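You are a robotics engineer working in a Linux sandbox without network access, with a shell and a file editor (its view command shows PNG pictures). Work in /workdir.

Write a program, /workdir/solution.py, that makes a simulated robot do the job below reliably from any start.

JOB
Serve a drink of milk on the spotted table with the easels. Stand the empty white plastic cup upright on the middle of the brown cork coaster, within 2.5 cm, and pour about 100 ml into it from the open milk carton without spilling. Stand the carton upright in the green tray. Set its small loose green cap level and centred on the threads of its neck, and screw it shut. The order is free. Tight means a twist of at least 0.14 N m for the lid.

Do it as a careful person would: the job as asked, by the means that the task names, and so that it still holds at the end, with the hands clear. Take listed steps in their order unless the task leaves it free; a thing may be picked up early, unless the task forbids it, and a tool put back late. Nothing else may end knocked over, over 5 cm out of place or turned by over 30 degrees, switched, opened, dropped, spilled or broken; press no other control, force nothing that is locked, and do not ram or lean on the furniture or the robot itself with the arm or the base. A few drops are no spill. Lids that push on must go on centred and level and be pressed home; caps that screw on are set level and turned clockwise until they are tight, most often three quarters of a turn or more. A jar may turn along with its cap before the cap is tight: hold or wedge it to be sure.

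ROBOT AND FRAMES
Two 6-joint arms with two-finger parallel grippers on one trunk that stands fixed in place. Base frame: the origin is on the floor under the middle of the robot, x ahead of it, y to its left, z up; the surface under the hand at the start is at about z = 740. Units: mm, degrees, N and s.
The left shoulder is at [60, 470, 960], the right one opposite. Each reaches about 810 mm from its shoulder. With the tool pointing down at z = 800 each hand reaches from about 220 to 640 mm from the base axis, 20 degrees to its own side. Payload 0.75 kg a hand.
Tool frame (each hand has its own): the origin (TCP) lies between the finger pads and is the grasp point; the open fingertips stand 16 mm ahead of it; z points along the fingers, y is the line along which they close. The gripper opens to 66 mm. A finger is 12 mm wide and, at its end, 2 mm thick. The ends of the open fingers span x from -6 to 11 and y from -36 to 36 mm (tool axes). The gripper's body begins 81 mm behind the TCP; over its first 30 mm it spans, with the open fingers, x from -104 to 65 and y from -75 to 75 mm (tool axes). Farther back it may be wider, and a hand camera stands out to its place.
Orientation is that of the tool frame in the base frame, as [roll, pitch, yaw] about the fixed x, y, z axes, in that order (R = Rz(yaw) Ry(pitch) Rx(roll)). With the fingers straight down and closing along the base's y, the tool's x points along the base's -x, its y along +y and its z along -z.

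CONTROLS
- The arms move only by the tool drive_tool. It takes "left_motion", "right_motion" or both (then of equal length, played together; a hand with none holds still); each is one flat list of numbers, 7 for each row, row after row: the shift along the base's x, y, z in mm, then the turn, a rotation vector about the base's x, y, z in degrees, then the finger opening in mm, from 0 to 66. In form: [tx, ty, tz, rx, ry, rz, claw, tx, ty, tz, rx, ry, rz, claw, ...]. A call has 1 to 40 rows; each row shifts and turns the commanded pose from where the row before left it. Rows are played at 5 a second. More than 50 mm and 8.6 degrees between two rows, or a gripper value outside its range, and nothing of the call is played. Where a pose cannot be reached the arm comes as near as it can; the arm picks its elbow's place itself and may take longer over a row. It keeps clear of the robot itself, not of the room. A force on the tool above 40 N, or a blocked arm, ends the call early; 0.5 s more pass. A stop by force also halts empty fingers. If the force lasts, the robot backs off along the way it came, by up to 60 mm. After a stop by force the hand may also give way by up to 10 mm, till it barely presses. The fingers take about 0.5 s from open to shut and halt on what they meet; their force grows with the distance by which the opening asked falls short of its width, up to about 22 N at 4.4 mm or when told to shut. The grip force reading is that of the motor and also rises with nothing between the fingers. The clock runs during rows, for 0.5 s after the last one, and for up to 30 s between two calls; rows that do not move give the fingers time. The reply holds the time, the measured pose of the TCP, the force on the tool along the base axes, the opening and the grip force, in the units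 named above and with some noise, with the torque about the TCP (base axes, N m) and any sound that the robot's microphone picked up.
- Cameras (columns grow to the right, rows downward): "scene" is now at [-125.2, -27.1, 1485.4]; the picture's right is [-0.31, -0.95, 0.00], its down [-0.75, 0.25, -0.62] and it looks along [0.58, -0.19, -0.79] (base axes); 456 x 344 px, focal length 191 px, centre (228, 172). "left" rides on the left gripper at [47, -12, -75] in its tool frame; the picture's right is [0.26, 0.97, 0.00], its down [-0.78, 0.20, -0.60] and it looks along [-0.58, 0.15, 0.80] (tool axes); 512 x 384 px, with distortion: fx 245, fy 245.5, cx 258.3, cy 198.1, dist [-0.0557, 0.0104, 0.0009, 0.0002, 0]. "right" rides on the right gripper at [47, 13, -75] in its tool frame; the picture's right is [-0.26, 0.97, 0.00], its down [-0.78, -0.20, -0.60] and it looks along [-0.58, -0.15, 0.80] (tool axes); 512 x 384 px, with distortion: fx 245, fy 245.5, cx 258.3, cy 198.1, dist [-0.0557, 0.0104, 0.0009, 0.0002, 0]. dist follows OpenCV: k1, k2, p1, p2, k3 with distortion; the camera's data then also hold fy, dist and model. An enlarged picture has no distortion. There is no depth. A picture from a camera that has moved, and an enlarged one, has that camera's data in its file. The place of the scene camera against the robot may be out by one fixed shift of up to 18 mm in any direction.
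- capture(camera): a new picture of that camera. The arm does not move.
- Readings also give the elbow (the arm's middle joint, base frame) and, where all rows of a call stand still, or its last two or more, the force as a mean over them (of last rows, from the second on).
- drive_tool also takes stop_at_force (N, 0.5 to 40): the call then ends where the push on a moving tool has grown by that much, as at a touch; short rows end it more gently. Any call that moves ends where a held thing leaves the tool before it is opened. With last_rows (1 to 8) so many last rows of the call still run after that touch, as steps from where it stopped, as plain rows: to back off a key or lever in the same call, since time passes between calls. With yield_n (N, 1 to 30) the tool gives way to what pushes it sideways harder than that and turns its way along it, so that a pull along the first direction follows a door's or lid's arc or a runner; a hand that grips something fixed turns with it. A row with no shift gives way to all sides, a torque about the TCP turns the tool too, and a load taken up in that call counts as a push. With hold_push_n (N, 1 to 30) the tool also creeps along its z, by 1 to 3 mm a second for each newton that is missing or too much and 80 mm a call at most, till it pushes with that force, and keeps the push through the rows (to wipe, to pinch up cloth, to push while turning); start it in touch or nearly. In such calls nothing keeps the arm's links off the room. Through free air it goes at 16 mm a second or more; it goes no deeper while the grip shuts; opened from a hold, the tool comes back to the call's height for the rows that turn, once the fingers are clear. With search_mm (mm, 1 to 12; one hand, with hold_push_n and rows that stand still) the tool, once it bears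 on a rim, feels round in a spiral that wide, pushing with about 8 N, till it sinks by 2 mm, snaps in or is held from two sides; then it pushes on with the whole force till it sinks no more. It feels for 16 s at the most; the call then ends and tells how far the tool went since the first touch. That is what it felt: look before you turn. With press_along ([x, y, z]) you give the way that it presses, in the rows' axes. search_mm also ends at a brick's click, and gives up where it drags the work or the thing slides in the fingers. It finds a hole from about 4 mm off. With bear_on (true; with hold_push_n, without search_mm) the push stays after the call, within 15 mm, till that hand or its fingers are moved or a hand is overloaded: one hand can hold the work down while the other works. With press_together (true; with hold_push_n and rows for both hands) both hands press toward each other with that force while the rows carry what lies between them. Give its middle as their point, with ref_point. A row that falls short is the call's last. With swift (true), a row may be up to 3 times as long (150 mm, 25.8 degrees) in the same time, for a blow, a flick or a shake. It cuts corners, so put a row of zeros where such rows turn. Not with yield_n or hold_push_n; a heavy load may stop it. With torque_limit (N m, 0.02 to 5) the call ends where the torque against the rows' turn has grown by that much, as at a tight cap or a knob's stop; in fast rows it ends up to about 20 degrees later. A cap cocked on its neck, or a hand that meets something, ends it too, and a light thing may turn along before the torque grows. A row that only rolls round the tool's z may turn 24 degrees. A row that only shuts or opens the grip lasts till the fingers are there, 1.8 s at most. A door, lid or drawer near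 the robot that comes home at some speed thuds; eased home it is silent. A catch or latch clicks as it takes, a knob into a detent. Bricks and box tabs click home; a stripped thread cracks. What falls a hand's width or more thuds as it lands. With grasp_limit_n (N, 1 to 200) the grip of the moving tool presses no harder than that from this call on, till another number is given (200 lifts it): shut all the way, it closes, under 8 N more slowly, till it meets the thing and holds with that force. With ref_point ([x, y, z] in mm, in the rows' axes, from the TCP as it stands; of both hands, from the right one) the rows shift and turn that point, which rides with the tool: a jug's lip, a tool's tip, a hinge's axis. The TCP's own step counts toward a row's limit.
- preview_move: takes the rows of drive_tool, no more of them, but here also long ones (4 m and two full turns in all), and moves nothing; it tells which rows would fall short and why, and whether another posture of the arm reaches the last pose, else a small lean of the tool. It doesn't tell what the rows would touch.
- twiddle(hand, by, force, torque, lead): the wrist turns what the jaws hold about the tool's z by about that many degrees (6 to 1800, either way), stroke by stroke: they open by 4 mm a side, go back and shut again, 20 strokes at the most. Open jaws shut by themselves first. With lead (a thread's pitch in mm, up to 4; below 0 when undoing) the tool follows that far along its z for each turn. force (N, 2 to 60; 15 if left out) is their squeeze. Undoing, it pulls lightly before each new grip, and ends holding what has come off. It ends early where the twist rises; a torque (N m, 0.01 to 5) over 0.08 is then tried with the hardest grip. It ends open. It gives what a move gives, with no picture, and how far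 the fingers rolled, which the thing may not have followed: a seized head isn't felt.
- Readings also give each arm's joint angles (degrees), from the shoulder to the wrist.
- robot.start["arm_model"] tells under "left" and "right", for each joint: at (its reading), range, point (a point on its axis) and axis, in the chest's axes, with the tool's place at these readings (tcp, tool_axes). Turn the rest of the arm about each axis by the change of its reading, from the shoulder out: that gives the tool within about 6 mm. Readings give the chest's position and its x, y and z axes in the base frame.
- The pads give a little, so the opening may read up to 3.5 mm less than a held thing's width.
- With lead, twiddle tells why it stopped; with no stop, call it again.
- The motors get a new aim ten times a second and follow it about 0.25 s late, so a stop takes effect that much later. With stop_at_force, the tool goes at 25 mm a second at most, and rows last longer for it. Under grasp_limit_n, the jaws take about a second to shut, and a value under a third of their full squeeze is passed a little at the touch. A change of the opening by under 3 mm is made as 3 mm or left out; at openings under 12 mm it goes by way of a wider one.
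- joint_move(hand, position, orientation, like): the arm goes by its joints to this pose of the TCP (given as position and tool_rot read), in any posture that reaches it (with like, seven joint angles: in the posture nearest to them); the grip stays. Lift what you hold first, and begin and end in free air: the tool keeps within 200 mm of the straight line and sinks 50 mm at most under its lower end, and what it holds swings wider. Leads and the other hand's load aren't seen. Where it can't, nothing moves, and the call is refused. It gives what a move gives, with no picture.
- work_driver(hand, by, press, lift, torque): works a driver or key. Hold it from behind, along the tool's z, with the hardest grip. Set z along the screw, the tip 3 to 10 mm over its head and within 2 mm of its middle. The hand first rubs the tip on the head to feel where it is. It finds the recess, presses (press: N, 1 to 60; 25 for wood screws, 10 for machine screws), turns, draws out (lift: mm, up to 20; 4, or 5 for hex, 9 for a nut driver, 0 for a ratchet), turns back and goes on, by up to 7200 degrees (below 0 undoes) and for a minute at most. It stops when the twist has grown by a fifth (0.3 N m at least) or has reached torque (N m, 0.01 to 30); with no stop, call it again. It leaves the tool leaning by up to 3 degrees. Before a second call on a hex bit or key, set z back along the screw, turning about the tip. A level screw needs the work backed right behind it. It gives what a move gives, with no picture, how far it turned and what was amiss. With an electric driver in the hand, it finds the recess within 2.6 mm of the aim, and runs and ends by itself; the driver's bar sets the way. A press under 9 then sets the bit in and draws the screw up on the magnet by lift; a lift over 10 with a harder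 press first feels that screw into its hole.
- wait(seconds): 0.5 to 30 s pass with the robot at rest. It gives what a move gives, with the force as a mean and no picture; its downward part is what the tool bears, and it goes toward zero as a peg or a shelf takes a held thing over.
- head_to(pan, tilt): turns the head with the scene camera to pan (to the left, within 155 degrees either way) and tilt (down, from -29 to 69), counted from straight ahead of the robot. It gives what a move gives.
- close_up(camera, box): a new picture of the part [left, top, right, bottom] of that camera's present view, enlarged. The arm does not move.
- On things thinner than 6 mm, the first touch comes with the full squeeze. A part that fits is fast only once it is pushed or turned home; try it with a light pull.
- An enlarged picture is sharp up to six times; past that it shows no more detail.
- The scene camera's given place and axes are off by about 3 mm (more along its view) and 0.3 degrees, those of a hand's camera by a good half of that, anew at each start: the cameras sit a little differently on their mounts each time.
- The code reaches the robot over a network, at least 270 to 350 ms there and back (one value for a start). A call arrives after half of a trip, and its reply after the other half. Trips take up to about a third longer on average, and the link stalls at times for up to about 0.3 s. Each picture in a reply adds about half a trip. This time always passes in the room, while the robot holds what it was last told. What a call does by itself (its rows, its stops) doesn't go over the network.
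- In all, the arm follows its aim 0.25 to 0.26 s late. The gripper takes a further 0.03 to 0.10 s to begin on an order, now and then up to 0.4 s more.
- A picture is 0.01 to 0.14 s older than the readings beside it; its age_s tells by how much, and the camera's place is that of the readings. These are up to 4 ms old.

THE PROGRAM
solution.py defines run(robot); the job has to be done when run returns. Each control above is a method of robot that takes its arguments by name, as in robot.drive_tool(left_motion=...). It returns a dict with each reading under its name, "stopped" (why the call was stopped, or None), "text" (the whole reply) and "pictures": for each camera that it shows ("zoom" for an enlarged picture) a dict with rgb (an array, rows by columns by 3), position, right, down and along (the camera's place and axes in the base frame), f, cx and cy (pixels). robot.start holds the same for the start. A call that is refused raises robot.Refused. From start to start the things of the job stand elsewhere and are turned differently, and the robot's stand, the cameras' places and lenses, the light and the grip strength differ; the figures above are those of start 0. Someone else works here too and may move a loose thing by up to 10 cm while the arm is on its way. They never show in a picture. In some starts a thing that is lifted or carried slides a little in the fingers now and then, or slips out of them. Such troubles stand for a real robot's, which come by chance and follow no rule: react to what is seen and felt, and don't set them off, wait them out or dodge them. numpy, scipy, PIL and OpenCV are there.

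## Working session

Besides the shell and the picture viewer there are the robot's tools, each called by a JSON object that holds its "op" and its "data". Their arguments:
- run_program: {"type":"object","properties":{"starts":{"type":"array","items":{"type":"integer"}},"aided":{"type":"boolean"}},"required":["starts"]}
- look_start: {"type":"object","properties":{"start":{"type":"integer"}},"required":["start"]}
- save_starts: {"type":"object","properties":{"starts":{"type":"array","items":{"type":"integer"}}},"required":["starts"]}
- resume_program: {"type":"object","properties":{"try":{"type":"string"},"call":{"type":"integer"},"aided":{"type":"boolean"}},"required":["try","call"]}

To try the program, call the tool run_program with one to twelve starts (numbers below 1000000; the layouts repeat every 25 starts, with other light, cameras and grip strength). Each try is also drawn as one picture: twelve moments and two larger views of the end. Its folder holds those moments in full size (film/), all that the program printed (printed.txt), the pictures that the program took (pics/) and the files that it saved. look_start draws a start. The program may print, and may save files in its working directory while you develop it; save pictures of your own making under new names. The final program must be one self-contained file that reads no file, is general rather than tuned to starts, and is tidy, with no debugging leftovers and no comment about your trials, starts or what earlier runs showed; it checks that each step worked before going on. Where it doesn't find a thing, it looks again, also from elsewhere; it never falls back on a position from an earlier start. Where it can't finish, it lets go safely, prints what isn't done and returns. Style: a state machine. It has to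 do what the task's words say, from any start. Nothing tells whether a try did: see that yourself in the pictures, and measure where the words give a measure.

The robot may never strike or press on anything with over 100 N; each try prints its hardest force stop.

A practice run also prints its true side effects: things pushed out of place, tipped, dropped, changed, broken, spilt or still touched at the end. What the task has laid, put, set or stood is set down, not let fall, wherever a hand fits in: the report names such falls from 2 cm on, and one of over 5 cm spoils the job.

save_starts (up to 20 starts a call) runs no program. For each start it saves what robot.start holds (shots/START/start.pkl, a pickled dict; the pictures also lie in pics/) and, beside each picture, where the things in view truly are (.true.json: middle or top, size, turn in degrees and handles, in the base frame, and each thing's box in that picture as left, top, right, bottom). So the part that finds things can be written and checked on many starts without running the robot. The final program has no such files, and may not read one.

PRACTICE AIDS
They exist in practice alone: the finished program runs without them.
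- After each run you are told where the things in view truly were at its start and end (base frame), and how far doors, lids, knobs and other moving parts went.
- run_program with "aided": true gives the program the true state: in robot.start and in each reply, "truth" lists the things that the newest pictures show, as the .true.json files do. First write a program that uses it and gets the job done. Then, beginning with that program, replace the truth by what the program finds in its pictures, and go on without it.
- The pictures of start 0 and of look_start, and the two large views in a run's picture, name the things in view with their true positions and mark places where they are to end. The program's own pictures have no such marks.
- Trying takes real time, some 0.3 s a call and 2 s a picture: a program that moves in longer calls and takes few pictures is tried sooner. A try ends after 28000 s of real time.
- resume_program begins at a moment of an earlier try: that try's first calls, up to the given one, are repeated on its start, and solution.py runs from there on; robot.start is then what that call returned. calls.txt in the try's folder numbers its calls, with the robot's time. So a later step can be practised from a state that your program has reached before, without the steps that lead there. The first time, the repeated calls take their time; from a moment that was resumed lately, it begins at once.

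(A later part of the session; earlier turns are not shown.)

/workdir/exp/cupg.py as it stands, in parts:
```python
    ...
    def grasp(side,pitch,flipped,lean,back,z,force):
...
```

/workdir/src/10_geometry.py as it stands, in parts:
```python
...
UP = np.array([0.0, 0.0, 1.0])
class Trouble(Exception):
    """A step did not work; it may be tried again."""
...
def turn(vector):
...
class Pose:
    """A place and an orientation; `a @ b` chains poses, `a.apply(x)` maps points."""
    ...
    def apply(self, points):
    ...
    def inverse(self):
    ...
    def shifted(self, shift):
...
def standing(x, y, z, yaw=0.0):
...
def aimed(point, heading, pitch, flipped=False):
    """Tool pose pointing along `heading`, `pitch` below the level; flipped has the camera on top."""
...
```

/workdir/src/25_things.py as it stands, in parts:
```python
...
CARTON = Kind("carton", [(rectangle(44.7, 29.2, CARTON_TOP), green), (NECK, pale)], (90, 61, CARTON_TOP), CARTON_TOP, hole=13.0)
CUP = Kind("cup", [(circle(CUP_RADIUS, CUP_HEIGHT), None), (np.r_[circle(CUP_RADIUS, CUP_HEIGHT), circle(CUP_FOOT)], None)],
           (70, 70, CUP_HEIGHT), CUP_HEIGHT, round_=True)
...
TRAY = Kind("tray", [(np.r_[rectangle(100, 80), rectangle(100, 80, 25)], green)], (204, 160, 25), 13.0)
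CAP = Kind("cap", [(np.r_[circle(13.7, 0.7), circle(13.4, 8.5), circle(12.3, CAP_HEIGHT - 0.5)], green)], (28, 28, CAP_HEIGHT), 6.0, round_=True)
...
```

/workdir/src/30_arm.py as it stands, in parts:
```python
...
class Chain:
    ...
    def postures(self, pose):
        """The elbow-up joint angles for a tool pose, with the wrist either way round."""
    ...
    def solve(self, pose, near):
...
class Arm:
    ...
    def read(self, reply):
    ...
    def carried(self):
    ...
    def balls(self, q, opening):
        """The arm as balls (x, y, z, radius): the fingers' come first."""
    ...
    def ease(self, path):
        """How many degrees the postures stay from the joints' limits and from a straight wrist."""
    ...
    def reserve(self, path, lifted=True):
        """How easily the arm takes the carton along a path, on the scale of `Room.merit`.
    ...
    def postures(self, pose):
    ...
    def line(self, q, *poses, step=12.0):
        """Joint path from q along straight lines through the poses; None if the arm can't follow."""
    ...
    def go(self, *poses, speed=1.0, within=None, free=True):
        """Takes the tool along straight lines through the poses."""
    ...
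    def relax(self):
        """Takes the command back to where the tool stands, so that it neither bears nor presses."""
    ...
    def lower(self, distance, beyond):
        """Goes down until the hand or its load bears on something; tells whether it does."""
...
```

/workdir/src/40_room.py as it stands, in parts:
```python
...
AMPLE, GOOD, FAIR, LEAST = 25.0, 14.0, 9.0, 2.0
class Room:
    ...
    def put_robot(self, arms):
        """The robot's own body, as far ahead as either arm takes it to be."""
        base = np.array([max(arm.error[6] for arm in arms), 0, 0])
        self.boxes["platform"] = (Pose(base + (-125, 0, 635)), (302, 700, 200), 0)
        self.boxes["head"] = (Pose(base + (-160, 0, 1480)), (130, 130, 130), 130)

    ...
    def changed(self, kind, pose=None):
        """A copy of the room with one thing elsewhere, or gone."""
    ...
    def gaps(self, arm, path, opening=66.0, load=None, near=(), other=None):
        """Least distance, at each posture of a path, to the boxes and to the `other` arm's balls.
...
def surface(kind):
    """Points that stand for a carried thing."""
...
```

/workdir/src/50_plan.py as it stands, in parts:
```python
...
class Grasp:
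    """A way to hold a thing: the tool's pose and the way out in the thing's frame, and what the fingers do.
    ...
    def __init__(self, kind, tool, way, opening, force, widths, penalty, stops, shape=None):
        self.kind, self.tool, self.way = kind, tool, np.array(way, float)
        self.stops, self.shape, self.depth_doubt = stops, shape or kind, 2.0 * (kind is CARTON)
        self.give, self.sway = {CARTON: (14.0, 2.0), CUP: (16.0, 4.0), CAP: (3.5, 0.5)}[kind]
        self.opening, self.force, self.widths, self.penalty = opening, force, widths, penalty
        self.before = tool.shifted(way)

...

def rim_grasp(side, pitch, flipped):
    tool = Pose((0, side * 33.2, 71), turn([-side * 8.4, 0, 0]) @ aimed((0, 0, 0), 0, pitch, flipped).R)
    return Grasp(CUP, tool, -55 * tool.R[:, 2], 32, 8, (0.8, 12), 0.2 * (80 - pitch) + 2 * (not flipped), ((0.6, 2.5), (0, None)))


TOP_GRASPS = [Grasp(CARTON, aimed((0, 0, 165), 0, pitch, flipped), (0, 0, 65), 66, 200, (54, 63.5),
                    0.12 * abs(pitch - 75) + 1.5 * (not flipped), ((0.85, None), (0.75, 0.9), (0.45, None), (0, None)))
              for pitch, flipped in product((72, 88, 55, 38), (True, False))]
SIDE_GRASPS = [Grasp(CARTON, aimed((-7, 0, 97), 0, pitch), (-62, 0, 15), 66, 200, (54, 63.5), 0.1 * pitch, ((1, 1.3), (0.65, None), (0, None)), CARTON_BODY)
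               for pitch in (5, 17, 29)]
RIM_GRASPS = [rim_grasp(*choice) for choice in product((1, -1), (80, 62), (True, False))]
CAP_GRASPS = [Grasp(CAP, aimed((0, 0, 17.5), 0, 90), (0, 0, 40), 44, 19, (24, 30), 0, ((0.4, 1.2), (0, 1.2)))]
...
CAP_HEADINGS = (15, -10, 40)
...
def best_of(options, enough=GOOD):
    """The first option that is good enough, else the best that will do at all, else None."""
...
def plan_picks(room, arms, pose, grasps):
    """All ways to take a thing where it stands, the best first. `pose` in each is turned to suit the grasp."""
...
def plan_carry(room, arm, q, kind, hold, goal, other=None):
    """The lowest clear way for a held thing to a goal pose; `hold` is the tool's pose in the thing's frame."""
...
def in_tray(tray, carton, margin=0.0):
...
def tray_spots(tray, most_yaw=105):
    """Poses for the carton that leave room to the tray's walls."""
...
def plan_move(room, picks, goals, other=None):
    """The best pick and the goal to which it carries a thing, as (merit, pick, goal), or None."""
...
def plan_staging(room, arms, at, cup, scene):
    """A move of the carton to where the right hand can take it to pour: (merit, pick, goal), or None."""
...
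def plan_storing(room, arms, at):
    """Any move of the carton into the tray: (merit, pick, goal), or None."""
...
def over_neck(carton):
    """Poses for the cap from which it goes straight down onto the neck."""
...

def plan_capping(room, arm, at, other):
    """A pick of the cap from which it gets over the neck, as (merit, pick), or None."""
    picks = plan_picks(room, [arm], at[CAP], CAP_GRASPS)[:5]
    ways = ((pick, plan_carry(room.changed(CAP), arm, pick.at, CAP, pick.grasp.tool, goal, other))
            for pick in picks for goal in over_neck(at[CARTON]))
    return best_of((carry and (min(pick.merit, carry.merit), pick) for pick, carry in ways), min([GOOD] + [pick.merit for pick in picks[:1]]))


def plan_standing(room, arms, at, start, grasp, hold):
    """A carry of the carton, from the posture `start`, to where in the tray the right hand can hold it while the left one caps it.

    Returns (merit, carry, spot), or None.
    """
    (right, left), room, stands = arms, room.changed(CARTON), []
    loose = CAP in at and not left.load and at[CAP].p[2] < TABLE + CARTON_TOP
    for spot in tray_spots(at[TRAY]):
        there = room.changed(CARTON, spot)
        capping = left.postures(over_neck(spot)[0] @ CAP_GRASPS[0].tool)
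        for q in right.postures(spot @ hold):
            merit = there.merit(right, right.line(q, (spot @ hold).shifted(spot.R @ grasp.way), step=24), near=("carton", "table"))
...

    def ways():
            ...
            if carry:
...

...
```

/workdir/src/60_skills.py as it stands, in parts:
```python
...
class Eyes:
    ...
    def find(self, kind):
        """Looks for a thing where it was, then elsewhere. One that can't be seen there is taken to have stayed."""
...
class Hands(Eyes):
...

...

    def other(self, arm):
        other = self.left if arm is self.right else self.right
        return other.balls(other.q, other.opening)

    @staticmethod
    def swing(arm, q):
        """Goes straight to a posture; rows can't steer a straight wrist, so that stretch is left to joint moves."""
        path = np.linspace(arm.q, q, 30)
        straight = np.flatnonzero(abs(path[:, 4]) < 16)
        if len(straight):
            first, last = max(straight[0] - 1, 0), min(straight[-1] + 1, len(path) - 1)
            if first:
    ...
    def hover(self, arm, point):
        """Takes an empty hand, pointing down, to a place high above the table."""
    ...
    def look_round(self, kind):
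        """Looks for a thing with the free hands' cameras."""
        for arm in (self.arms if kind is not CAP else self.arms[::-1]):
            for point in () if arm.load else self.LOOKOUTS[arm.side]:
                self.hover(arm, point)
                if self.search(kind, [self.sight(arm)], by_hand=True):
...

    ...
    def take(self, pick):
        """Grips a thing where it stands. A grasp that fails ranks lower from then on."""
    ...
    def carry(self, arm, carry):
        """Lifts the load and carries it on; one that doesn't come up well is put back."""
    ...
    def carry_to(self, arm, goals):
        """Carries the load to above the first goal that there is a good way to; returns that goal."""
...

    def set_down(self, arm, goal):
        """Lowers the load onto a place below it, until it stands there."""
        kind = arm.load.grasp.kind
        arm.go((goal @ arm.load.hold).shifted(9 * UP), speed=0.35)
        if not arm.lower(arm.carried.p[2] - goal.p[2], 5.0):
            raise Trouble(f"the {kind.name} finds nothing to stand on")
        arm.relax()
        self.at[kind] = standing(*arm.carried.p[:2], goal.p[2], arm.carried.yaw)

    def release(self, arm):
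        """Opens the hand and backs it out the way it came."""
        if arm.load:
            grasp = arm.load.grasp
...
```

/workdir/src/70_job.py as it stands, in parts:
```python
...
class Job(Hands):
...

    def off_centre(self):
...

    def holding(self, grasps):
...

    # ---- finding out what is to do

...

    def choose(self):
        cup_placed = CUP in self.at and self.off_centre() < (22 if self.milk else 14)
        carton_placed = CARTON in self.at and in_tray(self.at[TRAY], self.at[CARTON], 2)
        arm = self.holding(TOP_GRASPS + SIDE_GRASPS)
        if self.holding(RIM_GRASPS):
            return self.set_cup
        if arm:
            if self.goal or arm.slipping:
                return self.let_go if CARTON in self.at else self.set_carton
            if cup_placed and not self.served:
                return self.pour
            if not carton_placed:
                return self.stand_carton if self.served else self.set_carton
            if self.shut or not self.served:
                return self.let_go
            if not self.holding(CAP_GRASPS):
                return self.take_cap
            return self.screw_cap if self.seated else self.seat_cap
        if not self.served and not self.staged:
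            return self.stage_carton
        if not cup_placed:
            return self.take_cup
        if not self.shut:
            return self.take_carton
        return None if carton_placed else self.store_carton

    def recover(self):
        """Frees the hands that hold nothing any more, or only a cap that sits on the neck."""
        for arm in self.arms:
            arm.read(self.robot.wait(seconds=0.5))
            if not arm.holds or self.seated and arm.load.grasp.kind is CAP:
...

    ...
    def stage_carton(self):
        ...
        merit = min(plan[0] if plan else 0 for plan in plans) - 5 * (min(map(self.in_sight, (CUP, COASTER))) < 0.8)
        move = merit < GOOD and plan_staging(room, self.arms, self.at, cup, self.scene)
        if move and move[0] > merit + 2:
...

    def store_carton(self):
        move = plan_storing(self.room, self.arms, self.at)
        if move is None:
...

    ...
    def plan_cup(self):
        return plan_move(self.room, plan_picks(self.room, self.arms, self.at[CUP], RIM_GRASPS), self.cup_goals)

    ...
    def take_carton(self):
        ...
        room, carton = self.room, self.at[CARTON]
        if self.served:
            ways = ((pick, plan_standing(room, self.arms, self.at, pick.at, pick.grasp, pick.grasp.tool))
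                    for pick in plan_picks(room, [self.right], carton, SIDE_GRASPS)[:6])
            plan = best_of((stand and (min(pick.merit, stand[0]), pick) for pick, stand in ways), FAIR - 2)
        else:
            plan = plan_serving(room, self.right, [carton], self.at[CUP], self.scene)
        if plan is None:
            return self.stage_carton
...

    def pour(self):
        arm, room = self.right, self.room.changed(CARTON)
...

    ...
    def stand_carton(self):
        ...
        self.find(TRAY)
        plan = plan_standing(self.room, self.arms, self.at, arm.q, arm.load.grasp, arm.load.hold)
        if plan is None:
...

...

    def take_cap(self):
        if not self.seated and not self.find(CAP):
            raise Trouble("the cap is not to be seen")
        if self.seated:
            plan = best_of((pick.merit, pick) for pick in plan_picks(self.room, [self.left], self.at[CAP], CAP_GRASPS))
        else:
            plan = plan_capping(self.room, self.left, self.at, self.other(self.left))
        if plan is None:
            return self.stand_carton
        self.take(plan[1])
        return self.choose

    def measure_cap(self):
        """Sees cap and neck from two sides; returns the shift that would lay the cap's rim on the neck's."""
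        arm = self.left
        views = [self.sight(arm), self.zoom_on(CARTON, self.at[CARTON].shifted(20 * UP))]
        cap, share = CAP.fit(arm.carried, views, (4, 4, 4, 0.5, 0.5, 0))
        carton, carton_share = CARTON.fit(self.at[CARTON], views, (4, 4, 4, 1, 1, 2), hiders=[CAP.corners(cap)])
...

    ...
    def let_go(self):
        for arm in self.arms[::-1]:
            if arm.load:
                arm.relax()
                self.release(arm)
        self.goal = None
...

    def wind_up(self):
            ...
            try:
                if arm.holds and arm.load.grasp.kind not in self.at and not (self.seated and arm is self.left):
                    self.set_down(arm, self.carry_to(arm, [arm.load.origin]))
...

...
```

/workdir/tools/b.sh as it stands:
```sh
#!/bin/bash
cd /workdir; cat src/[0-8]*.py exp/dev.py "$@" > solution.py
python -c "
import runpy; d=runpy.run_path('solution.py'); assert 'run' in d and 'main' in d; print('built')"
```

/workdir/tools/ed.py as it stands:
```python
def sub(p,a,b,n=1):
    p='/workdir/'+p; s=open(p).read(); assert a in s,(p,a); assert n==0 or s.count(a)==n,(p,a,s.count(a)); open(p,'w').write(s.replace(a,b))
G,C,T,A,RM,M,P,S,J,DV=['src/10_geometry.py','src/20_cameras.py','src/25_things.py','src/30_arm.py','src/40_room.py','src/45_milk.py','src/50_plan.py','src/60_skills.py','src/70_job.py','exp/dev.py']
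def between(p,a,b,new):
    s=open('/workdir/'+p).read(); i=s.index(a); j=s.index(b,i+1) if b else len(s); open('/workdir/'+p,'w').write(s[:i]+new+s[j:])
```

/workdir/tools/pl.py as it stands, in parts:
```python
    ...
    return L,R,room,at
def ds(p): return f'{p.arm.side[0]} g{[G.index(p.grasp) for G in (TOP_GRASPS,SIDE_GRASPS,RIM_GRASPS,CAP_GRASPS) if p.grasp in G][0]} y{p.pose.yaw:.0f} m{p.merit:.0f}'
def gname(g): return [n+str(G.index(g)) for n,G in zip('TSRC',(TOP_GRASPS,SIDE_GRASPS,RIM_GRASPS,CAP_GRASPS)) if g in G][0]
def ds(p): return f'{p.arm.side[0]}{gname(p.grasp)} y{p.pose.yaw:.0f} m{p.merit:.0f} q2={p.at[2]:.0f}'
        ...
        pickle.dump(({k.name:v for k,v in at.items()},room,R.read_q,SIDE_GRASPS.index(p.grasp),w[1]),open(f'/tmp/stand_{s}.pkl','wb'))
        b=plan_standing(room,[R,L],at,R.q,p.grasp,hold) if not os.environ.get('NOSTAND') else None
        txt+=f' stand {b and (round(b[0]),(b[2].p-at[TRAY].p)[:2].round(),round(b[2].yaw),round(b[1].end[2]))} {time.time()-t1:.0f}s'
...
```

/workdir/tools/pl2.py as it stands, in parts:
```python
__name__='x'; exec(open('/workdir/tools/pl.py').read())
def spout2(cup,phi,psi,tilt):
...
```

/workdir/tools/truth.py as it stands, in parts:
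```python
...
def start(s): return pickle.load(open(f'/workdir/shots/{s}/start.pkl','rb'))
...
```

```bash
cd /workdir && cp -r src /tmp/src_bak_1700 && cat > /tmp/e.py <<'E'
exec(open('/workdir/tools/ed.py').read())
sub(RM,'''"""The robot's own body, as far ahead as either arm takes it to be."""
        base = np.array([max(arm.error[6] for arm in arms), 0, 0])
        self.boxes["platform"] = (Pose(base + (-125, 0, 635)), (302, 700, 200), 0)''','''"""The robot's own body, where the arms take it to be."""
        base = np.array([np.mean([arm.error[6] for arm in arms]), 0, 0])
        self.boxes["platform"] = (Pose(base + (-125, 0, 634)), (301, 700, 200), 0)''')
# cup
between(P,"def rim_grasp","TOP_GRASPS",'''def rim_grasp(side, pitch, flipped):
    """A pinch of the cup's wall, leaning with it."""
    tool = Pose((-3, side * 31.5, 67), turn([-side * 6.5, 0, 0]) @ aimed((0, 0, 0), 0, pitch, flipped).R)
    return Grasp(CUP, tool, -58 * tool.R[:, 2], 32, 14, (0.8, 12), 0.2 * (80 - pitch) + 2 * (not flipped), ((0.6, 2.5), (0, None)))


''')
sub(P,"CUP: (16.0, 4.0)","CUP: (16.0, 1.2)")
between(S,"    def set_down(self","    def release(self",'''    def set_down(self, arm, goal):
        """Lowers the load onto a place below it. The carton is felt to stand; a light thing would give way first."""
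        kind, tool = arm.load.grasp.kind, goal @ arm.load.hold
        arm.go(tool.shifted(9 * UP), speed=0.35)
        if kind is not CARTON:
            arm.go(tool.shifted(-0.5 * UP), speed=0.25, free=False)
        elif not arm.lower(arm.carried.p[2] - goal.p[2], 5.0):
            raise Trouble("the carton finds nothing to stand on")
        arm.relax()
        self.at[kind] = standing(*arm.carried.p[:2], goal.p[2], arm.carried.yaw)

''')
# cap first
between(P,"def plan_capping(","def plan_standing(",'''def waiting_places(tray):
    """Poses in which the cap waits, beside the tray, while the carton is stood there."""
    return [standing(*(tray.p + offset), heading) for offset in ((-20, 200, 275), (20, 150, 310)) for heading in CAP_HEADINGS]


def capping_merit(room, arms, carton, q):
    """How much room the left hand has to turn the cap while the right one holds the carton in posture q."""
    right, left = arms
    above = left.postures(over_neck(carton)[0] @ CAP_GRASPS[0].tool)
    if not above:
        return -np.inf
    seated = left.chain.solve(left.chain.tool(above[0]).shifted(-25 * UP), above[0])
    rolls = [np.r_[seated[:5], roll] for roll in range(-180, 180, 20)]
    return min(room.gaps(left, rolls, 38, near=("carton", "neck"), other=right.balls(q, 60)).min(), 2 * left.ease(above[0]))


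''')
between(P,"def plan_standing(",None,'''def plan_standing(room, arms, tray, start, grasp, hold, other):
    """A carry of the carton from the posture `start` to where in the tray it can be capped: (merit, carry, spot), or None."""
    right, room, stands = arms[0], room.changed(CARTON), []
    for spot in tray_spots(tray):
        there = room.changed(CARTON, spot)
        for q in right.postures(spot @ hold):
            merit = there.merit(right, right.line(q, (spot @ hold).shifted(spot.R @ grasp.way), step=24), near=("carton", "table"))
            if merit > LEAST and q[4] * start[4] > 0:
                merit = min(merit, capping_merit(there, arms, spot, q), right.reserve([q, q]), GOOD + 6)
                stands.append((merit + 0.03 * right.ease(q), merit, spot))
    stands = sorted((stand for stand in stands if stand[1] > LEAST), key=lambda stand: -stand[0])[:12]
    ways = ((merit, plan_carry(room, right, start, CARTON, hold, spot, other), spot) for _, merit, spot in stands)
    return best_of((carry and (min(merit, carry.merit), carry, spot) for merit, carry, spot in ways),
                   min(GOOD, max((stand[1] for stand in stands), default=0)) - 2)
''')
between(S,"    def other(self","    @staticmethod",'''    def other(self, arm):
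        """The other arm and its load, as balls."""
        other = self.left if arm is self.right else self.right
        aloft = other.load and other.load.grasp.kind not in self.at
        load = other.carried.apply(surface(other.load.grasp.kind)) if aloft else np.zeros((0, 3))
        return np.r_[other.balls(other.q, other.opening), np.c_[load, np.full(len(load), 5.0)]]

    def free(self):
        return [arm for arm in self.arms if not arm.load]

''')
sub(S,'''        for arm in self.arms[::-1]:
            if not arm.load:
                self.hover(arm, self.PARKING[arm.side])
''','''        for arm in self.free()[::-1]:
            self.hover(arm, self.PARKING[arm.side])
''')
sub(S,'''        for arm in (self.arms if kind is not CAP else self.arms[::-1]):
            for point in () if arm.load else self.LOOKOUTS[arm.side]:
''','''        for arm in (self.free() if kind is not CAP else self.free()[::-1]):
            for point in self.LOOKOUTS[arm.side]:
''')
between(J,"    def choose(self","    def recover(self",'''    def choose(self):
        cup_placed = CUP in self.at and self.off_centre() < (22 if self.milk else 14)
        carton_placed = CARTON in self.at and in_tray(self.at[TRAY], self.at[CARTON], 2)
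        arm, has_cap = self.holding(TOP_GRASPS + SIDE_GRASPS), self.holding(CAP_GRASPS)
        if self.holding(RIM_GRASPS):
            return self.set_cup
        if arm and (self.goal or not self.served and (arm.slipping or not cup_placed)):
            return self.put_carton_down()
        if not self.served:
            if arm:
                return self.pour
            return self.stage_carton if not self.staged else self.take_carton if cup_placed else self.take_cup
        if not (self.seated or has_cap):
            return self.take_cap
        if arm:
            if not carton_placed:
                return self.stand_carton
            if self.shut:
                return self.let_go
            return self.take_cap if not has_cap else self.screw_cap if self.seated else self.seat_cap
        if not self.shut:
            return self.take_carton
        if not cup_placed:
            return self.take_cup
        return None if carton_placed else self.store_carton

    def put_carton_down(self):
        return self.let_go if CARTON in self.at else self.set_carton

''')
sub(J,"            return self.let_go if CARTON in self.at else self.set_carton\n","            return self.put_carton_down()\n",2)
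sub(J,'''    # ---- finding out''','''    def supported(self, arm):
        """Whether a hand's load would stay where it is without the hand."""
        return arm.load.grasp.kind in self.at or arm.load.grasp.kind is CAP and self.seated

    # ---- finding out''')
sub(J,"plan_staging(room, self.arms, self.at","plan_staging(room, self.free(), self.at")
sub(J,"plan_storing(self.room, self.arms, self.at)","plan_storing(self.room, self.free(), self.at)")
sub(J,"plan_picks(self.room, self.arms, self.at[CUP]","plan_picks(self.room, self.free(), self.at[CUP]")
between(J,"        if self.served:\n            ways","        else:\n            plan = plan_serving",'''        if self.served:
            picks = plan_picks(room, [self.right], carton, SIDE_GRASPS)[:4]
            plan = best_of(((min(pick.merit, self.capping_prospect(pick)), pick) for pick in picks), FAIR)
''')
sub(J,'''    def pour(self):''','''    def capping_prospect(self, pick):
        if in_tray(self.at[TRAY], pick.pose, 2):
            return capping_merit(self.room, self.arms, pick.pose, pick.at)
        plan = plan_standing(self.room, self.arms, self.at[TRAY], pick.at, pick.grasp, pick.grasp.tool, self.other(self.right))
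        return plan[0] if plan else 0

    def pour(self):''')
sub(J,"plan_standing(self.room, self.arms, self.at, arm.q, arm.load.grasp, arm.load.hold)","plan_standing(self.room, self.arms, self.at[TRAY], arm.q, arm.load.grasp, arm.load.hold, self.other(arm))")
between(J,"    def take_cap(self","    def measure_cap",'''    def take_cap(self):
        """Takes the cap where it sits on the neck, or from the table before the carton crowds it."""
        if not self.seated and not self.find(CAP):
            raise Trouble("the cap is not to be seen")
        picks, places = plan_picks(self.room, [self.left], self.at[CAP], CAP_GRASPS), waiting_places(self.at[TRAY])
        if self.seated:
            plan = best_of((pick.merit, pick) for pick in picks)
        else:
            plan = plan_move(self.room, picks, lambda _: places[::2], self.other(self.left))
        if plan is None:
            raise Trouble("no way to take the cap")
        self.take(plan[1])
        if not self.seated:
            self.carry_to(self.left, places)
        return self.choose

''')
sub(J,'''            if arm.load:
                arm.relax()''','''            if arm.load and self.supported(arm):
                arm.relax()''')
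sub(J,"if arm.holds and arm.load.grasp.kind not in self.at and not (self.seated and arm is self.left):","if arm.holds and not self.supported(arm):")
sub('tools/pl.py',"b=plan_standing(room,[R,L],at,R.q,p.grasp,hold) if not os.environ.get('NOSTAND') else None","""oth=np.r_[R.balls(R.q,60),np.c_[(R.tool(R.q)@hold.inverse()).apply(surface(CARTON)),np.full(len(surface(CARTON)),5.)]]
        cm=plan_move(room,plan_picks(room,[L],at[CAP],CAP_GRASPS),lambda _:waiting_places(at[TRAY])[::2],oth)
        txt+=f' CAP {cm and (round(cm[0]),ds(cm[1]))} {time.time()-t1:.0f}s'; t1=time.time()
        if cm: L.read_q=plan_carry(room.changed(CAP),L,cm[1].at,CAP,cm[1].grasp.tool,cm[2],oth).end
        room=room.changed(CAP)
        b=plan_standing(room,[R,L],at[TRAY],R.q,p.grasp,hold,L.balls(L.q,26))
        if b:
            c=best_of(plan_carry(room.changed(CARTON,b[2]),L,L.q,CAP,CAP_GRASPS[0].tool,g,R.balls(b[1].end,60)) for g in over_neck(b[2])); txt+=f' seat {c and round(c.merit)}'""")
E
python /tmp/e.py && tools/b.sh && (PX=3 nohup python tools/pl.py 5 14 24 0 2 13 17 18 20 15 > /tmp/pl8.txt 2>&1 &) ; (PX=3 nohup python tools/pl.py 1 3 4 6 7 8 9 10 11 12 16 19 21 22 23 > /tmp/pl9.txt 2>&1 &) ; sleep 330; cat /tmp/pl8.txt /tmp/pl9.txt | sed 's/^\([0-9]*\) .* pour/\1 pour/'
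```

```text
built
5 pour h180 s75 m25+5.4 c17  CAP (7, 'lC0 y-40 m7 q2=119') 5s seat 20 stand (17, array([-18., -15.]), 105, 106) 1s 24s
14 pour h100 s75 m15+5.4 c18  CAP (7, 'lC0 y-140 m7 q2=129') 4s seat 20 stand (11, array([18.,  0.]), 60, 103) 3s 25s
24 pour h90 s75 m15+5.4 c17  CAP (7, 'lC0 y-140 m7 q2=129') 5s seat 20 stand (11, array([18.,  0.]), 60, 103) 3s 27s
0 pour h180 s90 m22+7.5 c18  CAP (22, 'lC0 y-100 m25 q2=113') 0s seat 20 stand (17, array([0., 0.]), 90, 102) 1s 23s
2 pour h190 s90 m22+7.5 c24  CAP (22, 'lC0 y-100 m25 q2=121') 0s seat 20 stand (11, array([0., 0.]), 45, 96) 1s 20s
13 pour h190 s90 m25+7.5 c25  CAP (22, 'lC0 y-100 m25 q2=113') 0s seat 20 stand (11, array([-36.,   0.]), 60, 115) 2s 22s
17 pour h100 s75 m15+5.4 c17  CAP (22, 'lC0 y-100 m25 q2=129') 0s seat 14 stand (10, array([-18.,  15.]), 90, 78) 2s 38s
18 pour h180 s90 m14+7.3 c25  CAP (22, 'lC0 y-100 m25 q2=121') 0s seat 20 stand (11, array([0., 0.]), 45, 96) 1s 15s
20 pour h70 s90 m7+5.0 c19  CAP (22, 'lC0 y-100 m25 q2=113') 0s seat 20 stand (20, array([-18., -15.]), 75, 114) 1s 74s
15 pour h90 s90 m10+7.5 c15  CAP (20, 'lC0 y-100 m21 q2=99') 0s seat 9 stand (8, array([-36., -15.]), 75, 60) 3s 47s
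1 pour h250 s-90 m14+5.0 c16  CAP (22, 'lC0 y-100 m25 q2=120') 0s seat 18 stand (12, array([0., 0.]), 75, 78) 1s 30s
3 pour h90 s75 m25+5.4 c17  CAP (25, 'lC0 y-100 m25 q2=104') 0s seat 20 stand (17, array([-18., -15.]), 75, 114) 1s 16s
4 pour h90 s75 m21+5.4 c25  CAP (22, 'lC0 y-100 m25 q2=126') 0s seat 20 stand (12, array([-36., -15.]), 75, 74) 1s 27s
6 pour h80 s75 m20+5.4 c16  CAP (22, 'lC0 y-100 m25 q2=112') 0s seat 20 stand (16, array([-18., -15.]), 75, 114) 2s 17s
7 pour h180 s75 m18+5.4 c20  CAP (22, 'lC0 y-100 m25 q2=112') 0s seat 20 stand (17, array([-18.,   0.]), 105, 94) 1s 25s
8 pour h180 s90 m25+7.1 c22  CAP (22, 'lC0 y-100 m25 q2=103') 0s seat 18 stand (12, array([-18.,  15.]), 75, 81) 1s 38s
9 pour h90 s90 m19+7.5 c17  CAP (22, 'lC0 y-100 m25 q2=110') 0s seat 18 stand (12, array([-36., -15.]), 75, 79) 1s 6s
10 pour h240 s-90 m12+7.5 c21  CAP (22, 'lC0 y-100 m25 q2=129') 0s seat 14 stand (12, array([0., 0.]), 90, 79) 2s 33s
11 pour h90 s75 m25+5.4 c18  CAP (22, 'lC0 y-100 m25 q2=104') 0s seat 20 stand (16, array([-36.,   0.]), 75, 107) 1s 17s
12 pour h100 s90 m24+7.5 c25  CAP (22, 'lC0 y-100 m25 q2=116') 0s seat 18 stand (10, array([-36., -15.]), 75, 64) 1s 81s
```

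```bash
cd /workdir; wc -l src/*.py; cat src/70_job.py
```

```text
  134 src/10_geometry.py
  189 src/20_cameras.py
  233 src/25_things.py
  339 src/30_arm.py
  151 src/40_room.py
   48 src/45_milk.py
  298 src/50_plan.py
  273 src/60_skills.py
  387 src/70_job.py
 2052 total


# ---------------------------------------------------------------- the job

class Job(Hands):
    """The state machine. Each state is a method that returns the next one; `choose` goes by what is seen."""

    DRINK, ENOUGH, TIGHT = 100.0, 88.0, 0.22

    def __init__(self, robot):
        super().__init__(robot)
        self.gauge, self.milk, self.goal, self.turned = None, 0.0, None, 0.0
        self.staged = self.served = self.seated = self.shut = False

    def work(self):
        state, visits = self.begin, Counter()
        while state and visits[state] < (60 if state in (self.choose, self.survey, self.recover) else 8):
            visits[state] += 1
            try:
                state = state()
            except Exception as trouble:
                print(f"{state.__name__}: {trouble}")
                visits[state] += 11 * (state in (self.survey, self.recover))
                state = self.recover
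        self.wind_up()

    def off_centre(self):
        return length((self.at[CUP].p - self.at[COASTER].p)[:2])

    def holding(self, grasps):
        return next((arm for arm in self.arms if arm.load and arm.load.grasp in grasps), None)

    def supported(self, arm):
        """Whether a hand's load would stay where it is without the hand."""
        return arm.load.grasp.kind in self.at or arm.load.grasp.kind is CAP and self.seated

    # ---- finding out what is to do

    def begin(self):
        """Ties cameras and arms to the cloth, clears the view, and maps the furniture."""
        pictures = self.robot.start["pictures"]
        if self.scene is None and self.cloth.locate([View(pictures["scene"])], 1.0, 14):
            for arm in self.arms:
                arm.sight(pictures[arm.side], self.cloth)
        for arm in self.arms:
            arm.jump(arm.chain.solve(aimed(self.PARKING[arm.side], 0, 90), arm.q))
        self.robot.head_to(pan=0, tilt=50)
        self.scene = View(self.robot.capture(camera="scene")["pictures"]["scene"])
        views = self.overview()
        located = self.cloth.locate(views, 1.0, 17)
        if located is None:
            raise Trouble("the spotted table is not in view")
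        self.scene = self.scene.placed(located[0])
        views = [view.placed(located[0]) for view in views]
        for arm in self.arms:
            if arm.sighted_at is None:
                self.sight(arm)
        self.furniture = Room()
        self.furniture.put_robot(self.arms)
        self.search(CARTON, views)
        for number, easel in enumerate(find_easels(views, self.hiders(CUP, arms=False))):
            self.furniture.put_easel(number, *easel)
        for kind in KINDS[1:]:
            self.search(kind, views)
        for kind in KINDS:
            if kind not in self.at:
                self.look_round(kind)
        return self.choose

    def survey(self):
        """Finds all things anew that no hand holds."""
        self.park()
        held = [arm.load.grasp.kind for arm in self.arms if arm.load]
        for kind in KINDS:
            if kind not in held and not (kind is CAP and self.find_cap_on_neck()) and not self.find(kind):
                self.at.pop(kind, None)
                self.look_round(kind)
        return self.choose

    def find_cap_on_neck(self):
        """Looks whether the cap, once it has left the table, sits on the neck."""
        if CARTON in self.at and (self.seated or CAP not in self.at):
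            self.at.pop(CAP, None)
            self.seated = shows_cap(self.zoom_on(CARTON, self.at[CARTON]), self.at[CARTON])
            self.shut &= self.seated
            if self.seated and not self.shut:
                self.at[CAP] = standing(*self.at[CARTON].apply((NECK_TOP - 6) * UP))
        return self.seated

    def choose(self):
        cup_placed = CUP in self.at and self.off_centre() < (22 if self.milk else 14)
        carton_placed = CARTON in self.at and in_tray(self.at[TRAY], self.at[CARTON], 2)
        arm, has_cap = self.holding(TOP_GRASPS + SIDE_GRASPS), self.holding(CAP_GRASPS)
        if self.holding(RIM_GRASPS):
            return self.set_cup
        if arm and (self.goal or not self.served and (arm.slipping or not cup_placed)):
            return self.put_carton_down()
        if not self.served:
            if arm:
                return self.pour
            return self.stage_carton if not self.staged else self.take_carton if cup_placed else self.take_cup
        if not (self.seated or has_cap):
            return self.take_cap
        if arm:
            if not carton_placed:
                return self.stand_carton
            if self.shut:
                return self.let_go
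            return self.take_cap if not has_cap else self.screw_cap if self.seated else self.seat_cap
        if not self.shut:
            return self.take_carton
        if not cup_placed:
            return self.take_cup
        return None if carton_placed else self.store_carton

    def put_carton_down(self):
        return self.let_go if CARTON in self.at else self.set_carton

    def recover(self):
        """Frees the hands that hold nothing any more, or only a cap that sits on the neck."""
        for arm in self.arms:
            arm.read(self.robot.wait(seconds=0.5))
            if not arm.holds or self.seated and arm.load.grasp.kind is CAP:
                arm.slack = arm.unloaded_slack = np.zeros(6)
                self.release(arm)
        return self.survey if self.furniture else self.begin

    # ---- moving the carton: that clears the cup's way, and turns the carton for the pouring hand

    def stage_carton(self):
        """Moves the carton if that makes it easier to move the cup and to pour."""
        room, cup = self.room, self.at[COASTER].at_height(TABLE + COASTER_HEIGHT)
        plans = [plan_serving(room, self.right, [self.at[CARTON]], cup, self.scene)]
        if self.off_centre() > 14:
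            plans.append(self.plan_cup())
        merit = min(plan[0] if plan else 0 for plan in plans) - 5 * (min(map(self.in_sight, (CUP, COASTER))) < 0.8)
        move = merit < GOOD and plan_staging(room, self.free(), self.at, cup, self.scene)
        if move and move[0] > merit + 2:
            return self.move_carton(move)
        self.staged = True
        return self.choose if merit > LEAST else self.store_carton

    def store_carton(self):
        move = plan_storing(self.room, self.free(), self.at)
        if move is None:
            raise Trouble("no way to move the carton")
        return self.move_carton(move)

    def move_carton(self, move):
        _, pick, self.goal = move
        self.take(pick)
        return self.set_carton

    def set_carton(self):
        """Sets the carton down at its goal; without one, where it came from; failing that, in the tray."""
        arm, room = self.holding(TOP_GRASPS + SIDE_GRASPS), self.room.changed(CARTON)
        goals = [self.goal or arm.load.origin, *islice(tray_spots(self.at[TRAY], 360), 0, None, 13)]
        goal = self.carry_to(arm, [goal for goal in goals if room.floor_gap(goal.apply(surface(CARTON))) > 4])
        self.still_there(TRAY)
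        self.set_down(arm, goal)
        self.staged = True
        return self.let_go

    # ---- the cup

    def cup_goals(self, cup):
        return [standing(*self.at[COASTER].p[:2], TABLE + COASTER_HEIGHT, cup.yaw + swivel) for swivel in (0, -40, 40)]

    def plan_cup(self):
        return plan_move(self.room, plan_picks(self.room, self.free(), self.at[CUP], RIM_GRASPS), self.cup_goals)

    def take_cup(self):
        move = self.plan_cup()
        if (move is None or move[0] < FAIR) and not in_tray(self.at[TRAY], self.at[CARTON]):
            return self.store_carton
        if move is None:
            raise Trouble("no way to move the cup")
        self.take(move[1])
        return self.set_cup

    def set_cup(self):
        arm = self.holding(RIM_GRASPS)
        self.find(COASTER)
        goal = self.carry_to(arm, self.cup_goals(arm.carried))
        self.still_there(COASTER)
        self.set_down(arm, goal)
        return self.let_go

    # ---- the milk

    def take_carton(self):
        """Takes the carton by its sides: to pour from it, or to hold it while it is capped."""
        room, carton = self.room, self.at[CARTON]
        if self.served:
            picks = plan_picks(room, [self.right], carton, SIDE_GRASPS)[:4]
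            plan = best_of(((min(pick.merit, self.capping_prospect(pick)), pick) for pick in picks), FAIR)
        else:
            plan = plan_serving(room, self.right, [carton], self.at[CUP], self.scene)
        if plan is None:
            return self.stage_carton
        self.goal = None
        self.take(plan[1])
        return self.choose

    def capping_prospect(self, pick):
        if in_tray(self.at[TRAY], pick.pose, 2):
            return capping_merit(self.room, self.arms, pick.pose, pick.at)
        plan = plan_standing(self.room, self.arms, self.at[TRAY], pick.at, pick.grasp, pick.grasp.tool, self.other(self.right))
        return plan[0] if plan else 0

    def pour(self):
        arm, room = self.right, self.room.changed(CARTON)
        cup, hold = self.at[CUP], arm.load.hold
        way = plan_way_to_pour(room, arm, arm.q, hold, cup, plan_pours(room, arm, hold, cup, self.scene))
        if way is None:
            self.staged = False
            return self.put_carton_down()
        _, pour, carry = way
        self.carry(arm, carry)
        if not arm.slipping:
            if not self.still_there(CUP):
                raise Trouble("the cup is not to be seen")
            try:
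                self.fill(pour)
            finally:
                if arm.holds:
                    arm.go(*[spout(cup, pour, tilt) @ arm.load.hold for tilt in (FIRST_TILT, READY_TILT)], speed=0.6)
        return self.choose

    def tilt_to(self, pour, tilt, speed=0.4):
        """Tilts the carton over the cup and looks: how it lies in the hand, and how much milk there is."""
        arm, cup = self.right, self.at[CUP]
        arm.go(spout(cup, pour, tilt) @ arm.load.hold, speed=speed)
        self.check_load(arm)
        view = self.zoom(cup.p + 95 * UP, 66)
        self.check_carton(arm, view)
        hiders = [CARTON.corners(arm.carried, 3), *arm.hulls()]
        if tilt <= READY_TILT and not self.milk:
            self.gauge = Gauge(cup, view, hiders)
        return self.gauge.read(cup, view, hiders)

    def fill(self, pour):
        """Tilts on by small steps, keeps the flow to a thin stream, and stops ahead of the mark."""
        tilt, flow = FIRST_TILT, 0.0
        self.tilt_to(pour, READY_TILT)
        while not self.served:
            since = self.right.time
            seen = self.tilt_to(pour, tilt)
            span = self.right.time - since
            if self.milk:
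                surprise = np.clip(seen - self.milk - flow * span, -10, 20) if seen else 0.0
                self.milk, flow = self.milk + flow * span + 0.7 * surprise, max(flow + 0.4 * surprise / span, 0)
            elif seen:
                self.milk, flow = min(seen, 60), np.clip(seen / 7, 4, 8)
            dry = tilt >= LAST_TILT and flow < 0.5
            if self.milk + (0.5 + span / 2) * flow > self.DRINK or dry:
                self.tilt_to(pour, tilt - 14, speed=1.0)
                self.robot.wait(seconds=3)
                self.milk, flow = self.tilt_to(pour, tilt - 14) or self.milk, 0.0
                self.served = self.milk > self.ENOUGH or dry
            else:
                wanted = np.clip((self.DRINK - self.milk) / 7, 3, 5.5)
                step = np.clip(0.5 + 0.2 * (wanted - flow), 0, 1.5) if self.milk else 0.9
                tilt = min(tilt + step, LAST_TILT)

    def stand_carton(self):
        arm = self.right
        self.find(TRAY)
        plan = plan_standing(self.room, self.arms, self.at[TRAY], arm.q, arm.load.grasp, arm.load.hold, self.other(arm))
        if plan is None:
            return self.put_carton_down()
        self.carry(arm, plan[1])
        self.still_there(TRAY)
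        self.set_down(arm, plan[2])
        if not self.confirm(CARTON, self.at[CARTON], 0.4):
            self.release(arm)
            raise Trouble("the carton does not stand as it should")
        return self.choose

    # ---- the cap

    def take_cap(self):
        """Takes the cap where it sits on the neck, or from the table before the carton crowds it."""
        if not self.seated and not self.find(CAP):
            raise Trouble("the cap is not to be seen")
        picks, places = plan_picks(self.room, [self.left], self.at[CAP], CAP_GRASPS), waiting_places(self.at[TRAY])
        if self.seated:
            plan = best_of((pick.merit, pick) for pick in picks)
        else:
            plan = plan_move(self.room, picks, lambda _: places[::2], self.other(self.left))
        if plan is None:
            raise Trouble("no way to take the cap")
        self.take(plan[1])
        if not self.seated:
            self.carry_to(self.left, places)
        return self.choose

    def measure_cap(self):
        """Sees cap and neck from two sides; returns the shift that would lay the cap's rim on the neck's."""
        arm = self.left
        views = [self.sight(arm), self.zoom_on(CARTON, self.at[CARTON].shifted(20 * UP))]
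        cap, share = CAP.fit(arm.carried, views, (4, 4, 4, 0.5, 0.5, 0))
        carton, carton_share = CARTON.fit(self.at[CARTON], views, (4, 4, 4, 1, 1, 2), hiders=[CAP.corners(cap)])
        if share < 0.3 or carton_share < 0.3:
            raise Trouble("cap and neck are not both to be seen")
        arm.load, self.at[CARTON] = arm.load._replace(hold=cap.inverse() @ arm.pose), carton
        return carton.apply(NECK_TOP * UP) - cap.p

    def seat_cap(self):
        arm = self.left
        self.carry_to(arm, over_neck(self.at[CARTON]))
        level = aimed((0, 0, 0), arm.carried.yaw, 90).R
        for _ in range(4):
            for height in (12, 4):
                arm.go(Pose(self.measure_cap() + arm.pose.p + height * UP, level), speed=0.3, within=0.8)
            arm.lower(9, 3.0)
            miss = self.measure_cap()
            if miss[2] > 2.5 and length(miss[:2]) < 3:
                self.seated, self.turned = True, 0.0
                return self.screw_cap
            arm.go(arm.pose.shifted(14 * UP), speed=0.3)
        raise Trouble("the cap does not go onto the threads")

    def regrip_cap(self):
        """Takes the seated cap anew, at the full depth and with the wrist turned back."""
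        arm = self.left
        arm.relax()
        arm.grip(arm.load.grasp.opening - 6)
        arm.roll(min(arm.read_q[5] - 90, 0))
        if arm.slide > 1.5:
            arm.go(arm.pose.shifted(-arm.slide * UP), speed=0.2, within=0.8)
            arm.load = arm.load._replace(hold=arm.load.grasp.tool)
        arm.grip(0, arm.load.grasp.force)

    def screw_cap(self):
        """Turns the cap until its twist says tight twice running. One that binds at once is cocked, and is set anew."""
        arm, twists = self.left, [0.0, 0.0]
        self.at.pop(CAP, None)
        while min(twists[-2:]) < self.TIGHT and twists[-1] < 1.7 * self.TIGHT:
            if self.turned > 900 or not arm.holds:
                self.seated = False
                raise Trouble("the cap does not get tight")
            travel = arm.read_q[5] - arm.chain.low[5] - 12
            if travel < 10 or arm.slipping:
                self.regrip_cap()
            else:
                step = min(travel, 45 if self.turned < 180 and twists[-1] < 0.1 else 12 if twists[-1] < 0.18 else 7)
                arm.roll(step)
                self.turned += step
                twists.append(arm.twist)
        if self.turned < 130:
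            arm.roll(-self.turned - 30)
            self.seated = False
            raise Trouble("the cap is cocked")
        self.shut = True
        return self.let_go

    # ---- the end

    def let_go(self):
        for arm in self.arms[::-1]:
            if arm.load and self.supported(arm):
                arm.relax()
                self.release(arm)
        self.goal = None
        return self.survey

    def wind_up(self):
        """Puts down what is still held, and tells what is not done."""
        for arm in self.arms[::-1]:
            try:
                if arm.holds and not self.supported(arm):
                    self.set_down(arm, self.carry_to(arm, [arm.load.origin]))
                self.release(arm)
            except (Trouble, self.robot.Refused) as trouble:
                print(f"the {arm.side} hand could not be freed: {trouble}")
        known = self.at.keys()
        done = {"the cup is not on the coaster": {CUP, COASTER} <= known and self.off_centre() < 25,
                f"the cup holds only {self.milk:.0f} ml": self.milk > self.ENOUGH,
                "the carton is not in the tray": {CARTON, TRAY} <= known and in_tray(self.at[TRAY], self.at[CARTON]),
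                "the cap is not screwed on": self.shut}
        missing = [words for words, true in done.items() if not true]
        print("Not done: " + "; ".join(missing) if missing else f"Done: {self.milk:.0f} ml served, carton shut and in the tray.")


def run(robot):
    Job(robot).work()
```

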